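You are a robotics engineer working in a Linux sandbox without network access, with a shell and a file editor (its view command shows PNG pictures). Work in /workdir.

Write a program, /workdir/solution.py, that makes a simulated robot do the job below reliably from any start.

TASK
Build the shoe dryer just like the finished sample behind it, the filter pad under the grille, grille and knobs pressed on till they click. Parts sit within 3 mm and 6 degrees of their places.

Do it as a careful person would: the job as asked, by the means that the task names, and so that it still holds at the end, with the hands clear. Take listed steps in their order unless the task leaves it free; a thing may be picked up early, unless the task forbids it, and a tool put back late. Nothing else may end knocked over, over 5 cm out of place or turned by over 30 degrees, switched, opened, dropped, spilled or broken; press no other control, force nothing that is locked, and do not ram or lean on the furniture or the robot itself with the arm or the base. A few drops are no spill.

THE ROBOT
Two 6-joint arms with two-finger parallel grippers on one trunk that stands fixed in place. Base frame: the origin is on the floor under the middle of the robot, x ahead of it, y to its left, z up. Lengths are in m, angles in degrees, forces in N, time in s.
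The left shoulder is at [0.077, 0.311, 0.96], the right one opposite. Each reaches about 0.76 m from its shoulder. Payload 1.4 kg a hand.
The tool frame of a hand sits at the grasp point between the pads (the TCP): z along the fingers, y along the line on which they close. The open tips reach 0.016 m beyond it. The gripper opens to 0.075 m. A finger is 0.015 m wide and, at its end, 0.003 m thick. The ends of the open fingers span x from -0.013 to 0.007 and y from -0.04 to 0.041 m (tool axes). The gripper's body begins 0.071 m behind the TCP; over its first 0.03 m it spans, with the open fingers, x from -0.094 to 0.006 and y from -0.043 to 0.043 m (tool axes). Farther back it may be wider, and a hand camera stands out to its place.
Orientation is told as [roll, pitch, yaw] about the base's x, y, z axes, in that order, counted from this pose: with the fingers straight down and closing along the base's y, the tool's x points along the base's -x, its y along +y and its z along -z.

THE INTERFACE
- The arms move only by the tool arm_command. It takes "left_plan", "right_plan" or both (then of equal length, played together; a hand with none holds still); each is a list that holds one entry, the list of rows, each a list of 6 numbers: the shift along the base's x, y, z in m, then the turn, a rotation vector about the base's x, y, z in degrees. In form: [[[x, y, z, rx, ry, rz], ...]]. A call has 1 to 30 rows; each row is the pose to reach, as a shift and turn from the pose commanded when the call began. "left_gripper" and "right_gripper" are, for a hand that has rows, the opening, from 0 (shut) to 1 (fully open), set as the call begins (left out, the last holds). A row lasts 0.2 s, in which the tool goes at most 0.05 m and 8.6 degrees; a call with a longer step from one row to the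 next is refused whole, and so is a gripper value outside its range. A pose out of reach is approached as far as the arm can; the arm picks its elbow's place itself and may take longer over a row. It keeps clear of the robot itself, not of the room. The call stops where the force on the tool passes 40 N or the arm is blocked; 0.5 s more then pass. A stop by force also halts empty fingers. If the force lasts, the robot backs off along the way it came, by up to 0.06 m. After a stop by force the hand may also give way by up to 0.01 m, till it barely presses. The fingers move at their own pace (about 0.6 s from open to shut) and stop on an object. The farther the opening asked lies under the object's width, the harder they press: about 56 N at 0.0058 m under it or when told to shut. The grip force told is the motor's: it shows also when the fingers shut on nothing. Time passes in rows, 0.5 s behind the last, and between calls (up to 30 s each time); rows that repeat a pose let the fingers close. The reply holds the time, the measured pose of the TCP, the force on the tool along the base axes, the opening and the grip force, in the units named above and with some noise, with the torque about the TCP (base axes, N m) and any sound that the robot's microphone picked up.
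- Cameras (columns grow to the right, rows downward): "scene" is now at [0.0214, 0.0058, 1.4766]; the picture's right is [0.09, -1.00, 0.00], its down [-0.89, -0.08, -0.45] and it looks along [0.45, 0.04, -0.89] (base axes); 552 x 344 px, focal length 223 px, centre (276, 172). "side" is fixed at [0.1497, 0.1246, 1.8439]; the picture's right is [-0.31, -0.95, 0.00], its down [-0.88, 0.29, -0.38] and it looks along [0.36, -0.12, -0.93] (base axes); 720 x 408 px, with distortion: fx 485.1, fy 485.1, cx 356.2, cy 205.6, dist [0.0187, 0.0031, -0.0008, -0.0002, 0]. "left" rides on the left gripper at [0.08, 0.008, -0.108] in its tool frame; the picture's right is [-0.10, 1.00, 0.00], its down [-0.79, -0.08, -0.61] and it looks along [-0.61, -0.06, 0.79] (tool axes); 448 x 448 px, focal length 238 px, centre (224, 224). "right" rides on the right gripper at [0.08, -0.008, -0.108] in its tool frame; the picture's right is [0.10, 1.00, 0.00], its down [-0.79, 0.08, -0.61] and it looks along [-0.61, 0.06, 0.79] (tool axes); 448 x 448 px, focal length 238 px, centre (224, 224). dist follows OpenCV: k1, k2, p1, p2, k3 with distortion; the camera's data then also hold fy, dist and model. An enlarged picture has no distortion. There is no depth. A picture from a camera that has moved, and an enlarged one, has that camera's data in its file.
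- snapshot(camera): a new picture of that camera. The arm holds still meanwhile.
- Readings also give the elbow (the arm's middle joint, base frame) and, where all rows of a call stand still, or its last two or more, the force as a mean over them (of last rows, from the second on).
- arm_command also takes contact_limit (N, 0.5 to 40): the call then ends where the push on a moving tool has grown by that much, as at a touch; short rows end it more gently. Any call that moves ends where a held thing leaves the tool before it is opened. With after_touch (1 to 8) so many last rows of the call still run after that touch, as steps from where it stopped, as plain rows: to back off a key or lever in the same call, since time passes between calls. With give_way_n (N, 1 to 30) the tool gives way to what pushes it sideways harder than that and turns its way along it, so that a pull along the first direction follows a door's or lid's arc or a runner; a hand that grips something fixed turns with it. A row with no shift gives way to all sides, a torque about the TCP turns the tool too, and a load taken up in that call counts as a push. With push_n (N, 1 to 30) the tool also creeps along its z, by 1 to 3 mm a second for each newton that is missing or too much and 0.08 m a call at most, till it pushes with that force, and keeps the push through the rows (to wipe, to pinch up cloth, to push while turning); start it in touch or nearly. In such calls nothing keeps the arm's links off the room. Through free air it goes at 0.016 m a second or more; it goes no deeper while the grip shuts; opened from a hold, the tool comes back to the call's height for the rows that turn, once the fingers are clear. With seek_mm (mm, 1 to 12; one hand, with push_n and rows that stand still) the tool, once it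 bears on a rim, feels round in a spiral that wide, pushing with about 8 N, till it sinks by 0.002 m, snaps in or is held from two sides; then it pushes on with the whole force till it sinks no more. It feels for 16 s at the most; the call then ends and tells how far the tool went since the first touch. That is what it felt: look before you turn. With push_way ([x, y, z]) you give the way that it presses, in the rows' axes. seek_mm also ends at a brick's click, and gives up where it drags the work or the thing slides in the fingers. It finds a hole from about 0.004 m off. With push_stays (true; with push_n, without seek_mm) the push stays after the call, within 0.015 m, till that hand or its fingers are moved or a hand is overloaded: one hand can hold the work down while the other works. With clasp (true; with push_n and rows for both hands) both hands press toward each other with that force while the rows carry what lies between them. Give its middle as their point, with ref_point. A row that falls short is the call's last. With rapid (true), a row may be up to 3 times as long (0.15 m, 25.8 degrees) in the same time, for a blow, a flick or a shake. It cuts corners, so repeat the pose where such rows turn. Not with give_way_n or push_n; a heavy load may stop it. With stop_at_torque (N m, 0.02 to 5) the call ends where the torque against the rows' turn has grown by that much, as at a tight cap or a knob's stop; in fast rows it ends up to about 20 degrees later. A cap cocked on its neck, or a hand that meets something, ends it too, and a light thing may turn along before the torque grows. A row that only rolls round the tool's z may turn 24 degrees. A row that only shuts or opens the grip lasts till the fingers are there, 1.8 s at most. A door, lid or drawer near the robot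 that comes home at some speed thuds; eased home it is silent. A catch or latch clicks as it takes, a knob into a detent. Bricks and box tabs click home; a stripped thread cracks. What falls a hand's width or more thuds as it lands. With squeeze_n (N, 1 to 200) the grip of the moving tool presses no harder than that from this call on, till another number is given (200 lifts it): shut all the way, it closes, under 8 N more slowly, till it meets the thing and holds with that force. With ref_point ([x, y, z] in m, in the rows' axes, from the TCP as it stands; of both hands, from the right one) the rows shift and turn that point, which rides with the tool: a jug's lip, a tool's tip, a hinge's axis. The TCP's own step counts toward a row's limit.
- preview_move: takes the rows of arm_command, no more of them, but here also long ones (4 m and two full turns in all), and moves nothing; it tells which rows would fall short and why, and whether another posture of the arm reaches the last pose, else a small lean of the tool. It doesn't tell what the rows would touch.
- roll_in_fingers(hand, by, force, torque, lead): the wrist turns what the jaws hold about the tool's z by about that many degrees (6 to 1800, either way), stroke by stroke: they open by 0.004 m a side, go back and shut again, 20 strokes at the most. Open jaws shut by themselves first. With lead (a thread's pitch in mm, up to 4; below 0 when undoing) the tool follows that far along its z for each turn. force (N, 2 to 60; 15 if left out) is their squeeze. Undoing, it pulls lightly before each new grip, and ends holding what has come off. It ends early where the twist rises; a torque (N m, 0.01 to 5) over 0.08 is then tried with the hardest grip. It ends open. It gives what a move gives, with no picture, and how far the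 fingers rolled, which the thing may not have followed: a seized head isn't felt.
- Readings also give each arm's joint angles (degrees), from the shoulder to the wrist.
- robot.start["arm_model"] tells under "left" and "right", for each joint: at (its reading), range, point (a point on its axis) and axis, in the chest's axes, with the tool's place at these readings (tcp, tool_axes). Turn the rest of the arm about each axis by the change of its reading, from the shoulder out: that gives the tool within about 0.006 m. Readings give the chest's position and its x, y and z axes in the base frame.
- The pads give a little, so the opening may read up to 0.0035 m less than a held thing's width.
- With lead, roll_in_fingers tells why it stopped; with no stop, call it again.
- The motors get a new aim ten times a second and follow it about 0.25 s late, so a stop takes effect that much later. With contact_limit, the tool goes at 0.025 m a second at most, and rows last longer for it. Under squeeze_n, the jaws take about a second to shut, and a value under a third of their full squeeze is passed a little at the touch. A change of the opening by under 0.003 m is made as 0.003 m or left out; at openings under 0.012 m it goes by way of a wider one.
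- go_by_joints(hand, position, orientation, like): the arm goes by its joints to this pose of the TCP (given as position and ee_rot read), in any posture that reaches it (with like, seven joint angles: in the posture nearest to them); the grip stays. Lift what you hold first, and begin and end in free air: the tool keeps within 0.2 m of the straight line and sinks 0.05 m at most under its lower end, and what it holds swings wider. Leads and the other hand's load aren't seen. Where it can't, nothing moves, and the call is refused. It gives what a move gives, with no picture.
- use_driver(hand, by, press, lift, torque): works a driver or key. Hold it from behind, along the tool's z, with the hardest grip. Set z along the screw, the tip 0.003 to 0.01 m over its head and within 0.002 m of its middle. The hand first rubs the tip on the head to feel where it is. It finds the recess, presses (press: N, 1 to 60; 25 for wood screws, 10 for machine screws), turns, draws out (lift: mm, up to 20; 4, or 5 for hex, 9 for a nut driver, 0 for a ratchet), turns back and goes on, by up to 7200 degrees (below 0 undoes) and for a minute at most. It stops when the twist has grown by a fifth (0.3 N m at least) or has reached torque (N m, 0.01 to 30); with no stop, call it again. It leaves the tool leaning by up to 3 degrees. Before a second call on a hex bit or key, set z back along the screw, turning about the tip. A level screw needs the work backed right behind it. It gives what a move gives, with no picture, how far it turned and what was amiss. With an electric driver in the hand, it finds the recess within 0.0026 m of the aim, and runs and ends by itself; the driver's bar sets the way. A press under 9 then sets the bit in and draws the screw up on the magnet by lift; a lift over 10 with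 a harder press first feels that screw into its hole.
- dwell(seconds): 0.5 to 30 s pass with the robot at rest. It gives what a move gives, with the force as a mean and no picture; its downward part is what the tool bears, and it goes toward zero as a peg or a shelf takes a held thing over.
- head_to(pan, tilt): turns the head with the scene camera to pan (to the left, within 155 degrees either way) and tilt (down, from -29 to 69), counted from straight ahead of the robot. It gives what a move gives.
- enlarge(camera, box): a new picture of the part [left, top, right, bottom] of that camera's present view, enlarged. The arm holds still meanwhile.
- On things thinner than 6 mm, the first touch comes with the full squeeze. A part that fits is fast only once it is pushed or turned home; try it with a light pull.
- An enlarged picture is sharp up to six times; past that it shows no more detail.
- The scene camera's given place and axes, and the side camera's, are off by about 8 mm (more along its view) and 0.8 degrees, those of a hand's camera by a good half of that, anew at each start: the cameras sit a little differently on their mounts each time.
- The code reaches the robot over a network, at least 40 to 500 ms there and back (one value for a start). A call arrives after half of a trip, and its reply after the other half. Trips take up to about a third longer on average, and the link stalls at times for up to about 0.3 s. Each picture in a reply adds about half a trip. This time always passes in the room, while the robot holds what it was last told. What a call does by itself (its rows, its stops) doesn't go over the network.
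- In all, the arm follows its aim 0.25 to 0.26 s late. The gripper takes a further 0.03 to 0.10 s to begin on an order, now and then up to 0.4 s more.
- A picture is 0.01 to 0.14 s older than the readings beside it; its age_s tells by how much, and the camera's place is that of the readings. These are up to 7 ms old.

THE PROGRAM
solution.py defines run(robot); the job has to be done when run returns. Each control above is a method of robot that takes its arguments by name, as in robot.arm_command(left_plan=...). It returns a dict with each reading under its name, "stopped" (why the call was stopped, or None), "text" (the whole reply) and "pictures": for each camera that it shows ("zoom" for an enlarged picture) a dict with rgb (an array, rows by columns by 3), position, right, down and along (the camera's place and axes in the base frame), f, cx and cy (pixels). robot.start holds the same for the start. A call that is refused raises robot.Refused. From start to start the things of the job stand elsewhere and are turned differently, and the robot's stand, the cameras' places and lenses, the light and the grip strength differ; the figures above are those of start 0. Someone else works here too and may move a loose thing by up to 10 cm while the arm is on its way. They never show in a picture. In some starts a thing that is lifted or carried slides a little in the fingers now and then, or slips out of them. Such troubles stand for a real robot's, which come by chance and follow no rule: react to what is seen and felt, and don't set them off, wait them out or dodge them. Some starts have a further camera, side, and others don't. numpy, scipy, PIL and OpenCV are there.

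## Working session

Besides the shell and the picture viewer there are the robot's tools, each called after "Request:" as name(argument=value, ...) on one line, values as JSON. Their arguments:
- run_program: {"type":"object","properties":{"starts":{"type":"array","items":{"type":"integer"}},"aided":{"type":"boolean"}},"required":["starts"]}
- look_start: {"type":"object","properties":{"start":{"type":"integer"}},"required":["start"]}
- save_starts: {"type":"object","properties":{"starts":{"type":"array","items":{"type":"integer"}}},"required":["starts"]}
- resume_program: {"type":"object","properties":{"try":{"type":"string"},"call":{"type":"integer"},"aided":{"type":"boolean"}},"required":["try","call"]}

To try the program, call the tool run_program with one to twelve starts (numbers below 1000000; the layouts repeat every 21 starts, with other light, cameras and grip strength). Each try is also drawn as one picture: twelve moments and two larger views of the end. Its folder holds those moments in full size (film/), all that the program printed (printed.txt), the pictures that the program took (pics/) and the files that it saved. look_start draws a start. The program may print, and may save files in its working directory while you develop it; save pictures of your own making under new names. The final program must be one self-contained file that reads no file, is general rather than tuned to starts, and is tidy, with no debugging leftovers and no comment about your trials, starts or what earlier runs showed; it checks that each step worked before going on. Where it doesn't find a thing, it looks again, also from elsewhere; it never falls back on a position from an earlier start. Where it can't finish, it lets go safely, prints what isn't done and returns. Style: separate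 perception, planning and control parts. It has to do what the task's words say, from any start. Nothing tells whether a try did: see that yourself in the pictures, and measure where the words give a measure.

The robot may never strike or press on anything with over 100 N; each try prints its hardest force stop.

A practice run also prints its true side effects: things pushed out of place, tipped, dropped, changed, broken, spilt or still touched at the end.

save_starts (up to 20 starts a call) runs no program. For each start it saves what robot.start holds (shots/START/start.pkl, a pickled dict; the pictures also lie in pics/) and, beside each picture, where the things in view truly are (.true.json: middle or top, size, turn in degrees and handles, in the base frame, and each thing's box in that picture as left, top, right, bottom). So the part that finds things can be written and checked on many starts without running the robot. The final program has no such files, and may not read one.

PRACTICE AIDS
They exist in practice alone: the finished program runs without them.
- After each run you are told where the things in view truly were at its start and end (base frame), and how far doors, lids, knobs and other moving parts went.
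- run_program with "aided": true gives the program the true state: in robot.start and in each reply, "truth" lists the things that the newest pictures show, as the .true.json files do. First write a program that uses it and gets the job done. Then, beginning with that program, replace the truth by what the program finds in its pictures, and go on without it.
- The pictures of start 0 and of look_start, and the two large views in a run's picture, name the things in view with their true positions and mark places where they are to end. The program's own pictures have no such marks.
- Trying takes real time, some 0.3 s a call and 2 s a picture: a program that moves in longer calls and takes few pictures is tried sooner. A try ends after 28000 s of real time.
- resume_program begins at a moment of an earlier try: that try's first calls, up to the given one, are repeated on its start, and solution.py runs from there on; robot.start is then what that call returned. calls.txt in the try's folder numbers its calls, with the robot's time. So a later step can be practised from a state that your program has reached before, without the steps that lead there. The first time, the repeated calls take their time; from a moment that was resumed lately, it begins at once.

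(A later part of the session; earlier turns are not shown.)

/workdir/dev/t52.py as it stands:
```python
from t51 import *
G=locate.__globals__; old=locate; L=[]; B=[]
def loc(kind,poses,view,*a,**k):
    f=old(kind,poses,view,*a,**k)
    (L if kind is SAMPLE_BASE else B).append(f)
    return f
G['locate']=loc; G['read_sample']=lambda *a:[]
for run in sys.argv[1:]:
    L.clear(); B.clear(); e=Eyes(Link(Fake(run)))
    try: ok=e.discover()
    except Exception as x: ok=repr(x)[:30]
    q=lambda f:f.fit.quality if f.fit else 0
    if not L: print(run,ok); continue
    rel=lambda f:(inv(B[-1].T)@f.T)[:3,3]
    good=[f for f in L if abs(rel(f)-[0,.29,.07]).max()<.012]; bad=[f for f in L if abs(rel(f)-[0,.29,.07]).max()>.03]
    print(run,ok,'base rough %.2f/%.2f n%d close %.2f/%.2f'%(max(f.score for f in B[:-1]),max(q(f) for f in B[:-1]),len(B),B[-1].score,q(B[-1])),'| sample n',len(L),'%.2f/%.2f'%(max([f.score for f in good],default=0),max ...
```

```bash
cd /workdir && wc -l src/*.py && cat dev/build.sh && ls runs | tail -30
```

```text
   144 src/a_geometry.py
   270 src/b_models.py
   221 src/b_robot.py
    96 src/b_scene.py
   220 src/c_edges.py
   383 src/d_finding.py
   310 src/e_eyes.py
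   388 src/g_planning.py
   501 src/h_control.py
  2533 total
#!/bin/bash
# build.sh [clean]  -> /workdir/solution.py
cd /workdir
cat src/[a-z]_*.py > solution.py
[ "$1" = clean ] || cat dev/debug.py >> solution.py
[ -n "$2" ] && cat "$2" >> solution.py
python3 -c "import solution" && wc -l solution.py
028_start33
028_start35
028_start8
028_start9
029_start26
029_start33
030_start32
030_start35
030_start42
030_start44
030_start45
030_start48
030_start52
030_start55
030_start57
030_start58
030_start59
030_start9
031_start43
031_start45
031_start46
031_start47
031_start49
031_start50
031_start51
031_start53
031_start54
031_start56
031_start60
031_start61
```

```bash
cd /workdir && cat src/d_finding.py
```

```text
# ======================================================================================================
# Perception: finding things
# ======================================================================================================


def middle_of(shape, T):
    return T[:3, :3] @ shape.middle + T[:3, 3]


def edge_layers(view):
    """Eight maps of how clear an edge of each direction is, smeared so that a near miss still counts."""
    dx, dy = cv2.Sobel(view.image, -1, 1, 0) / 8, cv2.Sobel(view.image, -1, 0, 1) / 8
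    xx, xy, yy = (dx * dx).sum(2), (dx * dy).sum(2), (dy * dy).sum(2)
    size = np.sqrt(xx + yy) * 14 / np.sqrt(norm(view.image) + 60)
    clear, angle = size / (size + 10), 0.5 * np.arctan2(2 * xy, xx - yy)
    layers = [grown(clear * np.cos(angle - k * np.pi / 8) ** 8, 1) for k in range(8)]
    return [np.where(view.shown, cv2.GaussianBlur(layer, (0, 0), 0.9), 0.25) for layer in layers]


def scan(kind, poses, view, reach, others=(), level=True, best=3):
    """Slides each pose by up to `reach` across the view and returns the likeliest results.

    With `level` the poses keep their height, else their distance from the camera.
    """
    shape, eye = kind.shape, view.T[:3, 3]
    middles = np.array([middle_of(shape, T) for T in poses])
    middle = middles.mean(0)
    distance, pixel = norm(middle - eye), np.clip(shape.radius / 32, 0.7 * MM, 2 * MM)
    radius = shape.radius * distance / max(distance - shape.radius, distance / 2) + 6 * pixel
    radius += norm(np.cross(middles - middle, unit(middle - eye))).max()
    window = view.facing(middle, radius + reach, int(2 * (radius + reach) / pixel))
    span = int(reach / pixel) + 1
    colour = np.where(window.shown, likeness(window, kind.colour), 0.4)
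    layers = np.pad(np.array(edge_layers(window) + [colour], np.float32), ((0, 0), (span, span), (span, span)), "edge")
    slid = np.lib.stride_tricks.sliding_window_view(layers, (2 * span + 1,) * 2, axis=(1, 2))

    def mean(layer, pixels):
        x, y = np.clip(pixels.round().astype(int), 0, window.size - 1).T
        return slid[layer, y, x].mean(0) if len(x) else 0

    results = []
    for T, here in zip(poses, middles):
        seen = edge_points(shape, T, window, others, gap=4, most=150)
        if len(seen.points) < 8:
            continue
        rim, outward = seen.pixels[seen.outline], seen.normals[seen.outline]
        direction = np.round(np.arctan2(seen.normals[:, 1], seen.normals[:, 0]) * 8 / np.pi).astype(int) % 8
        score = mean(direction, seen.pixels) + 0.5 * mean(8, rim - 3 * outward) - 0.35 * mean(8, rim + 3 * outward)
        y, x = np.unravel_index(score.argmax(), score.shape)
        pixels = window.pixels(here[None]) + [x - span, y - span]
        there = window.on_level(pixels, here[2]) if level else eye + unit(window.rays(pixels)) * norm(here - eye)
        results.append((score.max(), shift(*there[0] - here) @ T))
    return [T for _, T in sorted(results, key=lambda result: -result[0])[:best]]


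def bare_pixels(shape, T, view, others):
    """Masks of a shape's silhouette, and of what the other things leave visible of it."""
    own = silhouette(view, [(shape, T)])
    nearer = [(s, X) for s, X in others if hidden(apply(inv(X) @ T, shape.skin), (inv(X) @ view.T)[:3, 3], s).any()]
    bare = own & view.shown & ~grown(silhouette(view, [thing for thing in nearer if thing[0] is not BASE]), 1)
    for _, X in (thing for thing in nearer if thing[0] is BASE):
        above = apply(inv(X) @ T, shape.points)
        if abs(above[:, :2].mean(0) / BASE.high[:2]).max() < 1:
            above[:, 2] = np.maximum(above[:, 2], -0.003)
            bare &= cv2.fillConvexPoly(np.zeros_like(own), cv2.convexHull(view.pixels(above, X).astype(np.int32)), 1)
        else:
            bare &= ~silhouette(view, [(BASE, X)])
    return own, bare


def window_on(shape, T, view):
    return view.facing(middle_of(shape, T), 1.25 * shape.radius + 5 * MM, 128)


def visible_share(shape, T, view, others):
    own, bare = bare_pixels(shape, T, window_on(shape, T, view), others)
    return bare.sum() / max(own.sum(), 1)


def colour_agreement(kind, T, view, others=()):
    """From 0 to 1: the part's colour should fill its silhouette and end at its outline."""
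    window = window_on(kind.shape, T, view)
    own, bare = bare_pixels(kind.shape, T, window, others)
    inside = (grown(own, -2) & bare) > 0
    around = (grown(own, 6) & ~grown(own, 2) & window.shown & ~grown(silhouette(window, others), 1)) > 0
    colour = likeness(window, kind.colour)
    if inside.sum() <= 0.12 * own.sum():
        return 0.0
    return float(colour[inside].mean() * (1 - (colour[around].mean() if around.any() else 0)))


@dataclass
class Finding:
    kind: Kind
    T: np.ndarray
    score: float = 0.0
    fit: Fit = None


def own_axes(T, sigma):
    """Covariance in the frame T of errors whose standard deviations are given along the outer frame's axes."""
    turn = np.kron(np.eye(2), T[:3, :3])
    return turn.T @ np.diag(sigma ** 2) @ turn


def reaches_for(view, T, slack):
    """How far to look for edges, round by round, when they may be off by the length `slack`."""
    pixels = slack * view.f / norm(T[:3, 3] - view.T[:3, 3])
    return [r for r in (20, 14, 9, 6) if r < pixels] + [4, 3, 2, 1.5]


def locate(kind, poses, view, reach, sigma, others=(), level=True, best=3):
    """The pose that the view bears out best, starting from rough poses; sigma is along the world's axes."""
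    found = Finding(kind, poses[0])
    starts = scan(kind, poses, view, reach, others, level, best)
    if kind is SHOE and level and len(poses) > 1:
        starts += [T @ SHOE_REVERSED for T in starts[:1]]
    for T in [*starts, poses[0]]:
        reaches = reaches_for(view, T, max(4 * MM, kind.shape.radius / 12))
        fit = fit_shape(kind.shape, T, own_axes(T, sigma), [view], others, kind.colour, reaches=reaches)
        score = (fit.quality + colour_agreement(kind, fit.T, view, others)) / 2
        if score > found.score:
            found = Finding(kind, fit.T, score, fit)
    return found


def resting_poses(kind, rest, pixel, level, view):
    """A part lying in one way on a level top, seen at a pixel, in all its directions."""
    height = level + middle_of(kind.shape, rest)[2]
    x, y, _ = view.on_level([pixel], height)[0]
    same = np.sum((rest @ kind.twins @ inv(rest))[:, 2, 2] > 0.99)
    return shift(x, y, level) @ rot(2, np.arange(0, 360 / same - 1, 15) * DEG) @ rest


def seeds(view, colour, free, scale, most):
    """The middles of the patches of a colour within the mask `free`, which the caller may shrink meanwhile.

    Patches that stand alone come before those that belong to a wide area of the colour.
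    """
    taken, alone = np.zeros_like(free), 1 - 0.6 * cv2.blur(likeness(view, colour), (9 * scale,) * 2)
    for _ in range(most):
        density = cv2.blur(likeness(view, colour) * (free & ~taken), (scale, scale))
        _, peak, _, pixel = cv2.minMaxLoc(cv2.blur(density, (scale, scale)) * alone)
        if peak < 0.22:
            return
        cv2.circle(taken, pixel, int(1.3 * scale), 1, -1)
        yield pixel


def level_mask(view, T, w, d, z, x=0, y=0):
    """Mask of a level rectangle, given in mm in the frame T."""
    corners = apply(T, rect(w, d, z, x, y) * MM)
    outline = np.concatenate([np.linspace(a, b, 20) for a, b in zip(corners, np.roll(corners, 1, axis=0))])
    outline = outline[apply(inv(view.T), outline)[:, 2] > 0.03]
    mask = np.zeros_like(view.shown)
    if len(outline):
        cv2.fillConvexPoly(mask, cv2.convexHull(view.pixels(outline).astype(np.int32)), 1)
    return mask & view.shown


def pixel_scale(view, length, level):
    return max(int(length * view.f / norm(view.on_level([view.size / 2], level)[0] - view.T[:3, 3])), 2)


LIKELY = 0.55   # the score from which a finding is taken for real
ON_A_TOP = spread([6, 6, 1], [0.5, 0.5, 10])
USUAL_HEIGHT = 0.78   # of the base's top on a work bench; the search starts there


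def find_base(view, others):
    """The empty base: a white box with six dark openings, with its front toward the robot."""
    best = Finding(DRYER_BASE, None)
    free = level_mask(view, np.eye(4), 2000, 2000, USUAL_HEIGHT / MM) & ~silhouette(view, others)
    for pixel in seeds(view, "white", free, pixel_scale(view, 0.07, USUAL_HEIGHT), 40):
        for level in USUAL_HEIGHT + np.array([0, -0.07, 0.07]):
            x, y, _ = view.on_level([pixel], level)[0]
            if np.hypot(x, y) < 0.95 and best.score < 0.7:
                poses = shift(x, y, level) @ rot(2, np.arctan2(y, x) + np.arange(-138, -40, 8) * DEG)
                finding = locate(DRYER_BASE, poses, view, 0.1, spread(40, [1.5, 1.5, 6]), others, best=2)
                best = max(best, finding, key=lambda f: f.score)
    return best


def find_sample(view, base, others):
    """The sample's base: a white box like the empty one, on a plinth behind it."""
    best = Finding(SAMPLE_BASE, None)
    free = level_mask(view, base, 900, 450, 50, y=350) & ~silhouette(view, [*others, (BASE, base)])
    for pixel in seeds(view, "white", free, pixel_scale(view, 0.04, base[2, 3]), 12):
        for level in base[2, 3] + np.arange(0.02, 0.11, 0.02) if best.score < 0.68 else ():
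            poses = pose(base[:3, :3], view.on_level([pixel], level)[0]) @ rot(2, np.array([0, -5, 5]) * DEG)
            finding = locate(SAMPLE_BASE, poses, view, 0.12, spread(20, [0.3, 0.3, 4]), others, best=1)
            best = max(best, finding, key=lambda f: f.score)
    return best


def read_sample(view, sample, others):
    """The seats that the sample shows filled, in the order to fill them: low and front before high and back."""

    def seat(kind, spot, height, under=None, turn=0):
        return Seat(kind, shift(*np.r_[spot, height] * MM) @ rot(2, turn * DEG), under)

    def likelihood(seats):
        return sum(locate(s.kind, [sample @ s.place], view, 2 * MM, spread(1.5, 0.5), [*others, (BASE, sample)]
                          + [(t.kind.shape, sample @ t.place) for t in seats if t is not s], best=1).score for s in seats)

    def columns(spot):
        for duct in DUCTS:
            below, height = seat(duct, spot, -SOCKET_DEPTH), duct.shape.high[2] / MM - SOCKET_DEPTH - SPIGOT
            for nozzle, turn in ((MITTEN, 0), (SHOE, 0), (SHOE, 180)):
                yield [below, seat(nozzle, spot, height, below, turn)]

    pad = seat(PAD, WELL, -SOCKET_DEPTH)
    knobs = max(([seat(kind, pin, 1) for kind, pin in zip(order, PINS)]
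                 for order in itertools.permutations((HEAT_KNOB, TIMER_KNOB))), key=likelihood)
    uprights = [max(columns(spot), key=likelihood) for spot in DUCT_SOCKETS]
    seats = [pad, seat(GRILLE, WELL, 0, pad), *knobs, seat(CEDAR, SLOT, -SOCKET_DEPTH)]
    for duct in (SHORT_DUCT, LONG_DUCT):
        seats += [column[k] for k in (0, 1) for column in uprights if column[0].kind is duct]
    return seats


def part_at(kind, pixel, view, base, others, any_way):
    """The part that explains a pixel best: standing on the table or, with `any_way`, also fallen or on the base."""
    table, best = base[2, 3] - BASE_HEIGHT * MM, Finding(kind, None)
    levels = (table, base[2, 3]) if any_way and silhouette(view, [(BASE, base)])[pixel[::-1]] else (table,)
    for rest, level in itertools.product(kind.rests if any_way else kind.rests[:1], levels):
        poses = resting_poses(kind, rest, pixel, level, view)
        finding = locate(kind, poses, view, kind.shape.radius * 0.8 + 5 * MM, ON_A_TOP, others)
        over_base = is_over(base, middle_of(kind.shape, finding.T))
        too_far = min(norm(finding.T[:2, 3] - shoulder_of(side)[:2, 3]) for side in SIDES.values()) > 0.85
        finding.score -= 0.08 * (rest is not kind.rests[0]) + 0.1 * over_base
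        finding.score -= too_far or over_base == (level == table)
        if finding.score > best.score and grown(silhouette(view, [(kind.shape, finding.T)]), 3)[pixel[::-1]]:
            best = finding
        if best.score > 0.85:
            break
    return best


def shared_out(options, view):
    """The best choice of findings, at most one from each row and column, of which none hides another."""
    while True:
        pairs = linear_sum_assignment([[min(LIKELY - f.score, 0) for f in row] for row in options])
        chosen = [options[i][j] for i, j in zip(*pairs) if options[i][j].score > LIKELY]
        rivals = [(f, g) for f, g in itertools.permutations(chosen, 2)
                  if visible_share(f.kind.shape, f.T, view, [(g.kind.shape, g.T)]) < 0.2]
        if not rivals:
            return chosen
        min(rivals[0], key=lambda f: f.score).score = 0


def find_parts(view, wanted, free, base, known, any_way):
    """Finds parts of the wanted kinds where the mask `free` allows. `known` holds (shape, pose) pairs."""
    found, free, scale = [], free.copy(), pixel_scale(view, 0.014, base[2, 3] - BASE_HEIGHT * MM)
    for colour in COLOURS:
        kinds, options, chosen = [kind for kind in wanted if kind.colour == colour], [], []
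        for pixel in seeds(view, colour, free, scale, 3 * len(kinds) + 10 if kinds else 0):
            others = known + [(f.kind.shape, f.T) for f in found + chosen]
            findings = {kind: part_at(kind, pixel, view, base, others, any_way) for kind in set(kinds)}
            best = max(findings.values(), key=lambda f: f.score)
            if best.score > LIKELY:
                free &= ~grown(silhouette(view, [(best.kind.shape, best.T)]), 2)
                options.append([findings[kind] for kind in kinds])
                chosen = shared_out(options, view)
            if sum(f.score > 0.78 for f in chosen) == len(kinds):
                break
        found += chosen
    return found


def changes(before, view):
    """Mask of where a view differs from an earlier one that was taken in the same direction."""
    onto = np.c_[np.eye(2), view.centre - before.centre]
    image = cv2.warpAffine(before.image, onto, view.size, dst=view.image.copy(), borderMode=cv2.BORDER_TRANSPARENT)
    return (norm(view.image - image) > 35).astype(np.uint8)


def largest_patch(view, colour, free):
    """The middle of the largest patch of a colour within the mask `free`; None if there are only specks."""
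    mask = grown(grown((likeness(view, colour) > 0.4).astype(np.uint8) & free, -1), 3)
    _, _, stats, middles = cv2.connectedComponentsWithStats(mask)
    areas = stats[1:, cv2.CC_STAT_AREA]
    return middles[1 + areas.argmax()] if areas.max(initial=0) > 150 else None


def right_way_up(kind, T, views, others):
    """T, or T turned over if the light and dark spots on the part's faces speak for that."""
    def brightness(view, spots, T):
        return np.log(lookup(view.image, view.pixels(spots * MM, T)[None]).sum(-1) + 15).mean()

    def evidence(view, T):
        return sum(brightness(view, light, T) - brightness(view, dark, T) + head_start
                   for side, light, dark, head_start in kind.faces
                   if side * unit((inv(T) @ view.T)[:3, 3] - kind.shape.middle)[2] > 0.3)

    findings = [(view, locate(kind, [T], view, 0.005, spread(2, 0.7), others, best=1)) for view in views]
    doubt = sum(f.score ** 2 * (evidence(view, f.T @ kind.flip) - evidence(view, f.T)) for view, f in findings)
    return T @ kind.flip if doubt > 0 else T


def stuck_poses(kind, T):
    """Ways in which a part may have stuck on its way into the seated pose T."""
    tilts = [np.eye(4)] + [rot(axis, angle * DEG) for axis in (0, 1) for angle in (-20, -10, 10, 20)]
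    return [shift(z=share * kind.entry) @ T @ tilt for share in (0.3, 0.65, 1) for tilt in tilts]


def clashes(shape, T, others):
    points = np.vstack([shape.points, shape.ends.mean(1)])
    return any(other.encloses(apply(inv(X) @ T, points), 0.004).any() for other, X in others)


def identify(kind, hunches, above, near, base, others):
    """However a part lies near the first hunch: what the view from above suggests is tested in the near view."""
    shape, table = kind.shape, base[2, 3] - BASE_HEIGHT * MM
    pixel, reach = above.pixels(middle_of(shape, hunches[0])[None])[0], 0.8 * shape.radius + 5 * MM

    def tested(T, sigma, levels, handicap):
        ray = middle_of(shape, T) - above.T[:3, 3]
        poses = [shift(*ray * (level - shape.lowest(T)) / ray[2]) @ T for level in levels]
        T = locate(kind, poses, near, 0.008, sigma, others, level=len(levels) == 1, best=1).T
        T = fit_shape(shape, T, own_axes(T, sigma), [near, above], others, kind.colour, reaches=(6, 4, 3)).T
        findings = [locate(kind, [T], view, 0.003, spread(1.5, 0.7), others, best=1) for view in (near, above)]
        low, high = sorted(finding.score for finding in findings)
        handicap += 0.25 * clashes(shape, findings[0].T, [(TABLE, base), *others])
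        return Finding(kind, findings[0].T, 0.4 * low + 0.6 * high - handicap)

    starts = [hunches[0], *scan(kind, hunches, above, 0.012, others)]
    found = [tested(T, spread(3, 4), [shape.lowest(T)], 0.04) for T in starts]
    for level, rest in itertools.product((table, base[2, 3]), kind.rests):
        poses = resting_poses(kind, rest, pixel, level, above)
        if level == table or is_over(base, middle_of(shape, poses[0]), 0.02):
            T = locate(kind, poses, above, reach, ON_A_TOP, others).T
            found.append(tested(T, ON_A_TOP, [level], 0.03 * (rest is not kind.rests[0])))
    if max(finding.score for finding in found) < 0.82:
        poses = np.concatenate([resting_poses(kind, lean, pixel, table + 0.02, above) for lean in kind.leans])
        for T in scan(kind, poses, above, reach, others, best=14):
            T = locate(kind, [T], above, 0.003, spread([12, 12, 20], 7), others, best=1).T
            found.append(tested(T, spread(5, 7), table + np.arange(0, 0.075, 0.007), 0.06))
    best = max(found, key=lambda finding: finding.score)
    return Finding(kind, right_way_up(kind, best.T, [near, above], others), best.score)


def best_fit(kind, guesses, covariance, views, others, slack):
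    """The best of the fits from each guess, as seen in the first view."""
    best = Finding(kind, guesses[0])
    for T in guesses:
        fit = fit_shape(kind.shape, T, covariance, views, others, kind.colour, reaches=reaches_for(views[0], T, slack))
        score = 0.7 * fit.quality + 0.3 * colour_agreement(kind, fit.T, views[0], others)
        best = max(best, Finding(kind, fit.T, score, fit), key=lambda f: f.score)
    return best


def find_held(kind, tool, hold, views, others, turns=(0,)):
    """A part in the fingers. It may have slid between them, or turned upright by one of `turns` (degrees)."""
    def doubt(slide, swing):
        lever = adjoint(inv(hold) @ shift(z=PINCH))
        return lever @ np.diag(spread([slide, 1, slide], [0.8, swing, 0.8 + 5 * (len(turns) > 1)]) ** 2) @ lever.T

    T = tool @ hold
    best = best_fit(kind, [T], doubt(2, 2), views, others, 0.003)
    if best.score < 0.75 or len(turns) > 1:
        pinch = tool @ shift(z=PINCH)
        swung = [moved(pinch, np.r_[0, 0, 0, 0, 0, turn * DEG]) @ rot(1, swing * DEG) @ inv(pinch) @ T
                 for turn in turns for swing in range(-28, 29, 7)]
        starts = scan(kind, swung, views[0], 0.014, others, level=False) or [T]
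        if len(turns) == 1:
            starts = [shift(*-(inv(tool) @ X @ inv(T) @ pinch)[1, 3] * tool[:3, 1]) @ X for X in starts]
        wide = best_fit(kind, starts, doubt(5, 6) + np.diag(spread(0, 3 * (len(turns) > 1)) ** 2), views, others, 0.004)
        farther = norm(apply(wide.T, kind.shape.corners) - apply(best.T, kind.shape.corners)).mean()
        best = wide if wide.score > best.score + 0.06 + min(farther / 0.13, 0.12) else best
    return best if best.score > 0.45 else None


def find_standing(kind, T, views, others):
    """A part that should be seated at T, but may have stuck on the way or tilted."""
    best = best_fit(kind, [T], spread(1.2, 1.5), views, others, 0.003)
    if best.score < 0.75:
        starts = scan(kind, stuck_poses(kind, T), views[0], 0.008, others)
        wide = best_fit(kind, starts or [T], spread(3, 5), views, others, 0.004)
        best = wide if wide.score > best.score + 0.1 else best
    return best if best.score > 0.45 else None
```

```bash
cd /workdir && cat src/b_models.py && cat t52.py
```

```text
# ======================================================================================================
# Models: the parts, the dryer base and the robot
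# ======================================================================================================


SHARP, SMOOTH, RIDGE, LINE, DARK, VENT = range(6)


def hull_edges(hull):
    """The ends of a convex hull's edges, each with the normals of its two faces."""
    normals = hull.equations[:, :3]
    for a, (corners, neighbours) in enumerate(zip(hull.simplices, hull.neighbors)):
        for k, b in enumerate(neighbours):
            if b > a and normals[a] @ normals[b] < 0.99999:
                yield hull.points[np.delete(corners, k)], normals[[a, b]]


class Shape:
    """Convex solids and markings (given in mm), kept as the edges that a camera can see of them.

    The edges of `sharp` solids show as outlines and as creases, those of `smooth` solids only as outlines, and those
    of `ridges` only as creases. `lines`, `dark` patches and rows of `vents` are (polygon, face normal) pairs.
    `pits` holds the (width, depth, x, y) of holes in the plane z = 0.
    """

    def __init__(self, sharp=(), smooth=(), ridges=(), lines=(), dark=(), vents=(), pits=()):
        edges, self.solids, self.planes, self.pits = [], [], [], np.reshape(pits, (-1, 4)) * MM
        for role, bodies in ((SHARP, sharp), (SMOOTH, smooth), (RIDGE, ridges)):
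            for hull in (ConvexHull(points * MM) for points in bodies):
                edges += [(ends, pair, role if pair[0] @ pair[1] < 0.8 else SMOOTH) for ends, pair in hull_edges(hull)]
                if role != RIDGE:
                    self.solids.append(hull.points[hull.vertices])
                    self.planes.append(hull.equations[np.unique(hull.equations.round(4), axis=0, return_index=True)[1]])
        for role, markings in ((LINE, lines), (DARK, dark), (VENT, vents)):
            for polygon, normal in markings:
                sense = 1 if np.cross(polygon[1] - polygon[0], polygon[2] - polygon[1]) @ normal > 0 else -1
                corners = polygon[::sense] * MM
                edges += [(ends, [normal, normal], role) for ends in zip(corners, np.roll(corners, -1, axis=0))]
        self.ends, self.normals, self.roles = map(np.array, zip(*edges))
        self.points = np.vstack(self.solids)
        self.low, self.high = self.points.min(0), self.points.max(0)
        self.middle = (self.low + self.high) / 2
        self.radius = norm(self.points - self.middle).max()

    def lowest(self, T):
        return apply(T, self.points)[..., 2].min(-1)

    def encloses(self, points, depth):
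        """Which points lie deeper than that in its solids, and not in one of its pits."""
        inside = np.any([(points @ planes[:, :3].T + planes[:, 3]).max(1) < -depth for planes in self.planes], axis=0)
        in_pit = (abs(points[:, None, :2] - self.pits[:, 2:]) < self.pits[:, :2] / 2 + depth).all(2).any(1)
        return inside & ~(in_pit & (points[:, 2] > -SOCKET_DEPTH * MM - depth))

    @cached_property
    def corners(self):
        return np.array(list(itertools.product(*zip(self.low, self.high))))

    @cached_property
    def skin(self):
        """Points about 1 cm apart on the boxes round its solids."""
        points = []
        for solid in self.solids:
            low, high = solid.min(0), solid.max(0)
            grid = np.array(list(itertools.product(*(np.linspace(a, b, 2 + int((b - a) / 0.016)) for a, b in zip(low, high)))))
            points.append(grid[((grid == low) | (grid == high)).sum(1) >= 2])
        return np.vstack(points)


UP = (0, 0, 1)
FULL_OPENING = 0.075
PINCH = 0.009        # how far beyond the TCP the fingers hold a part
SPIGOT = 14          # height of a duct's narrow top, which a nozzle's collar slips over
BASE_HEIGHT = 50
SOCKET_DEPTH = 20

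# The base's frame lies in the middle of its top: x to the right and y to the back, seen from the front.
DUCT_SOCKETS = [(x, 30.2) for x in (-93, -31, 31, 93)]
WELL, SLOT = (-70, -31.7), (0, -31.7)
PINS = [(48, -31.7), (98, -31.7)]
OPENINGS = [(38.6, 30.6, *p) for p in DUCT_SOCKETS] + [(67.1, 39.1, *WELL), (22.8, 34.9, *SLOT)]
HOUSING = cuboid(249.8, 123.7, -46, 0)
BASE = Shape(sharp=[HOUSING], smooth=[cylinder(2.85, 0, 12, *p, sides=12) for p in PINS],
             dark=[(rect(w, d, 0.5, x, y), UP) for w, d, x, y in OPENINGS], pits=np.array(OPENINGS) - [4, 4, 0, 0])
SAMPLE = Shape(sharp=[HOUSING], dark=[(rect(72, 44, 6, *WELL), UP)]
               + [(rect(3.2, 27, -61.9, 51.3 + 7 * i, -23.5)[:, [0, 2, 1]], (0, -1, 0)) for i in range(9)])


def duct_shape(height):
    body = np.vstack([rect(29.2, 21.2, 0), cuboid(31.85, 23.9, 2.8, height - SPIGOT)])
    return Shape(sharp=[body, cuboid(26, 18, height - SPIGOT, height)], dark=[(rect(23, 15, height), UP)])


def shoe_shape():
    profile = [(9.8, 17), (-9.7, 17), (-31, 31.5), (-31, 38.5), (-28, 42.7), (5.7, 42.7), (9.8, 37.7)]
    return Shape(sharp=[cuboid(34, 26, 0, 16)], smooth=[rounded(prism(profile, 28, 0), 3)],
                 vents=[(rect(20, 2.4, 46, 0, 6 * i - 23), UP) for i in range(5)])


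def mitten_shape():
    half = [(14.4, 18.3), (17.9, 35.8), (15.1, 50.2), (9.6, 55)]
    head = rounded(prism(half + [(-x, z) for x, z in half], 15.8, 1), 3)
    vents = [(rect(2.4, 23.2, side * 11.2, 6 * i - 9, 37.5)[:, [0, 2, 1]], (0, side, 0))
             for side in (-1, 1) for i in range(4)]
    return Shape(sharp=[cuboid(34, 26, 0, 15.8)], smooth=[head], vents=vents)


def block_shape(w, d, h, r):
    inset = r * (1 - np.sqrt(0.5))
    return Shape(smooth=[rounded(cuboid(w - 2 * r, d - 2 * r, r, h - r), r)],
                 ridges=[cuboid(w - 2 * inset, d - 2 * inset, inset, h - inset)])


def grille_shape():
    return Shape(sharp=[cuboid(72, 43.8, 0, 11.8)], lines=[(rect(58.2, 29.8, 11.8), UP)])


@dataclass(eq=False)
class Kind:
    """A kind of part. Its frame lies in the middle of its foot, z upward."""
    name: str
    shape: Shape
    colour: str
    grips: list            # (closing axis, width in mm, pinch point in mm, cost)
    turns: int = 2         # it looks the same after a full turn divided by this
    flips: bool = False    # it looks the same upside down
    entry: float = 0       # how far it slides in or on before it is seated
    drop: float = 0        # how much of that way it falls, since the fingers can't follow
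    squeeze: float = 200
    clicks: bool = False
    faces: tuple = ()      # what tells top (1) from bottom (-1): (side, light spots, dark spots, head start)

    @property
    def flip(self):
        return shift(z=self.shape.high[2]) @ rot(0, np.pi)

    @cached_property
    def twins(self):
        """Poses in its own frame in which it looks the same."""
        turns = rot(2, np.arange(self.turns) * 2 * np.pi / self.turns)
        return np.concatenate([turns, turns @ self.flip]) if self.flips else turns

    def uprightness(self, T):
        return (T @ self.twins)[:, 2, 2].max()

    def is_upright(self, T):
        return self.uprightness(T) > np.cos(10 * DEG)

    def rest_like(self, T):
        """The way of resting that is nearest to the pose T."""
        rests = np.concatenate([rest @ self.twins for rest in self.rests])
        return rests[(rests[:, 2, :3] @ T[2, :3]).argmax()]

    def tools(self, skews, tilts, pinch=PINCH):
        """Tool poses on it, in its own frame, with its width between the fingers and the cost of each."""
        tilts, grips = rot(1, np.pi + np.array(tilts) * DEG) @ shift(z=-pinch), {}
        for (axis, width, point, cost), twin, side, skew in itertools.product(self.grips, self.twins, (0, 180), skews):
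            hand = twin @ shift(*np.array(point) * MM) @ rot(2, (side + skew + 90 * (axis == "x")) * DEG)
            ahead, aside, _ = apply(inv(hand), self.shape.skin).T
            span = 2 * abs(aside[ahead < 0.02]).max() if skew else width * MM
            if not skew or span < FULL_OPENING - 0.008:
                grips[tuple(hand[:3, [1, 3]].ravel().round(4) + 0.0)] = hand @ tilts, span, cost + abs(skew) / 20
        tools, widths, costs = zip(*grips.values())
        costs = np.repeat(costs, len(tilts)) + (pinch - PINCH) / 0.003
        return np.concatenate(tools), np.repeat(widths, len(tilts)), costs

    @cached_property
    def grasps(self):
        return self.tools([0], range(0, 360, 5))

    @cached_property
    def far_grasps(self):
        """Grasps that are askew or shallow: only good for fetching it from where no other reaches."""
        skews = [-42, -30, -16, 0, 16, 30, 42] if self.turns <= 2 else [0]
        sets = [self.tools(skews, range(-70, -15, 3)), self.tools(skews, range(-70, -39, 2), PINCH + 0.005)]
        return tuple(map(np.concatenate, zip(*sets)))

    def stances(self, ups, apart):
        """Its poses on a level top, middle over the origin, with each direction up that isn't like an earlier one."""
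        chosen, poses = np.empty((0, 3)), []
        for up in ups:
            if (self.twins[:, :3, :3] @ up @ chosen.T).max(initial=-1) < np.cos(apart * DEG):
                chosen, T = np.vstack([chosen, up]), twist(np.r_[0, 0, 0, turn_between(up, UP)])
                poses.append(shift(*-(T[:2, :3] @ self.shape.middle), -self.shape.lowest(T)) @ T)
        return poses

    @cached_property
    def rests(self):
        """The ways in which it can lie on a level top, upright first."""
        hull, ups = ConvexHull(self.shape.points), [np.array(UP, float)]
        centre = np.mean([solid.mean(0) for solid in self.shape.solids], axis=0)
        depth = -(hull.equations @ np.r_[centre, 1])
        for k in np.argsort(depth):
            up = -hull.equations[k, :3]
            lowest_nearby = depth[hull.equations[:, :3] @ up < -0.97].min() > depth[k] - 1e-6
            if lowest_nearby and (hull.equations @ np.r_[centre - depth[k] * up, 1]).max() < 1e-5:
                ups.append(up)
        return self.stances(ups, 21)

    @cached_property
    def leans(self):
        """The ways in which it can lean on other things."""
        return self.stances(directions(400), 14)


def across(x, y, z, cost=0.0):
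    return [("x", x, (0, 0, z), cost), ("y", y, (0, 0, z), cost)]


def duct(name, height, best):
    grips = across(32, 24, best) + across(32, 24, height - 21, 0.25) + across(32, 24, height - 7, 0.9)
    return Kind(name, duct_shape(height), "grey", grips, entry=0.02)


def knob(name, colour):
    shape = Shape(sharp=[cylinder(13.6, 0, 18)], dark=[(circle(4, 0), (0, 0, -1))])
    grips = [("x", 27.6, (0, 0, 12.5), 0), ("x", 27.6, (0, 0, 5.5), 1)]
    faces = (1, circle(8, 18), circle(8, 18), 0.25), (-1, circle(8, 0), circle(1.8, 0), 0)
    return Kind(name, shape, colour, grips, turns=24, entry=0.011, clicks=True, faces=faces)


def slats(side, z):
    """The grille's slats lie just under its top, and so deep inside when it is seen from below."""
    spots = np.array([(x, y, z) for x in range(-16, 17, 8) for y in range(-6, 7, 3)])
    return side, spots, np.vstack([spots + [2.6, 0, 0], spots - [2.6, 0, 0]]), 0


DUCTS = LONG_DUCT, SHORT_DUCT = duct("long duct", 134, 86), duct("short duct", 94, 58)
SHOE = Kind("shoe nozzle", shoe_shape(), "orange",
            [("x", 34, (0, -3, 31), 0), ("y", 47, (0, -10.5, 36), 0.1), ("x", 34, (0, -25, 38), 0.8),
             ("x", 34, (0, 5, 38), 0.8), ("y", 47, (9, -10.5, 37), 0.9), ("y", 47, (-9, -10.5, 37), 0.9)],
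            turns=1, entry=0.014)
SHOE_REVERSED = shift(y=-0.022) @ rot(2, np.pi)   # from above, it looks nearly the same like this
MITTEN = Kind("mitten nozzle", mitten_shape(), "teal",
              across(42, 22, 36) + [("x", 39, (0, 0, 47), 0.8), ("y", 22, (0, 0, 51), 0.6), ("y", 22, (12, 0, 46), 0.8)],
              entry=0.014)
PAD = Kind("filter pad", block_shape(60, 31.9, 18.1, 2.5), "yellow", across(60, 32, 16) + [("y", 32, (18, 0, 16), 1.2)],
           flips=True, entry=0.02, drop=0.014, squeeze=8)
CEDAR = Kind("cedar block", block_shape(16, 27.9, 45, 1.6), "brown",
             across(16, 28, 35) + across(16, 28, 42, 0.7) + [("x", 16, (0, 7, 41), 0.9), ("y", 28, (5, 0, 36), 1)],
             flips=True, entry=0.02)
GRILLE = Kind("filter grille", grille_shape(), "grey",
              [("y", 44, (0, 0, 11), 0), ("x", 72, (0, 0, 11), 1.2), ("y", 44, (22, 0, 11), 1.6),
               ("y", 44, (22, 0, 1), 1.6)], entry=0.002, clicks=True, faces=(slats(1, 11.2), slats(-1, 8.8)))
HEAT_KNOB, TIMER_KNOB = knob("heat knob", "red"), knob("timer knob", "blue")
DRYER_BASE = Kind("dryer base", BASE, "white", [], turns=1)
SAMPLE_BASE = Kind("sample's base", SAMPLE, "white", [], turns=1)

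# Boxes of hue (degrees), saturation and value, in pictures that are balanced on the white base.
COLOURS = {
    "grey": [((-180, 180), (0, 0.17), (0, 0.6)), ((190, 290), (0, 0.45), (0, 0.72)), ((-180, 180), (0, 0.4), (0, 0.15))],
    "orange": [((14, 34), (0.62, 1), (0.2, 1)), ((25, 44), (0.55, 1), (0.88, 1))],
    "teal": [((172, 202), (0.35, 1), (0.04, 1)), ((172, 202), (0.18, 1), (0.8, 1))],
    "yellow": [((44, 68), (0.4, 1), (0.2, 1))],
    "brown": [((6, 23), (0.42, 1), (0.05, 0.9))],
    "red": [((-20, 7), (0.45, 1), (0.08, 1)), ((-20, 5), (0.2, 1), (0.8, 1))],
    "blue": [((207, 245), (0.4, 1), (0.1, 1)), ((207, 245), (0.2, 1), (0.8, 1))],
    "white": [((-180, 180), (0, 0.17), (0.45, 1))],
}
# The hands' cameras also see the parts in deep shade and, at a flat angle, with glare.
SHADE_AND_GLARE = {
    "orange": [((4, 22), (0.75, 1), (0, 0.7))],
    "teal": [((162, 202), (0.35, 1), (0, 0.4))],
    "yellow": [((37, 68), (0.55, 1), (0, 0.7)), ((44, 68), (0.14, 1), (0.55, 1))],
    "brown": [((2, 23), (0.55, 1), (0, 0.4))],
    "red": [((-22, 9), (0.55, 1), (0, 0.4)), ((-30, 0), (0.1, 1), (0.7, 1))],
    "blue": [((207, 250), (0.5, 1), (0, 0.4)), ((207, 245), (0.2, 1), (0.7, 1))],
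}
HAND_COLOURS = {name: boxes + SHADE_AND_GLARE.get(name, []) for name, boxes in COLOURS.items()}

cat: t52.py: No such file or directory
```

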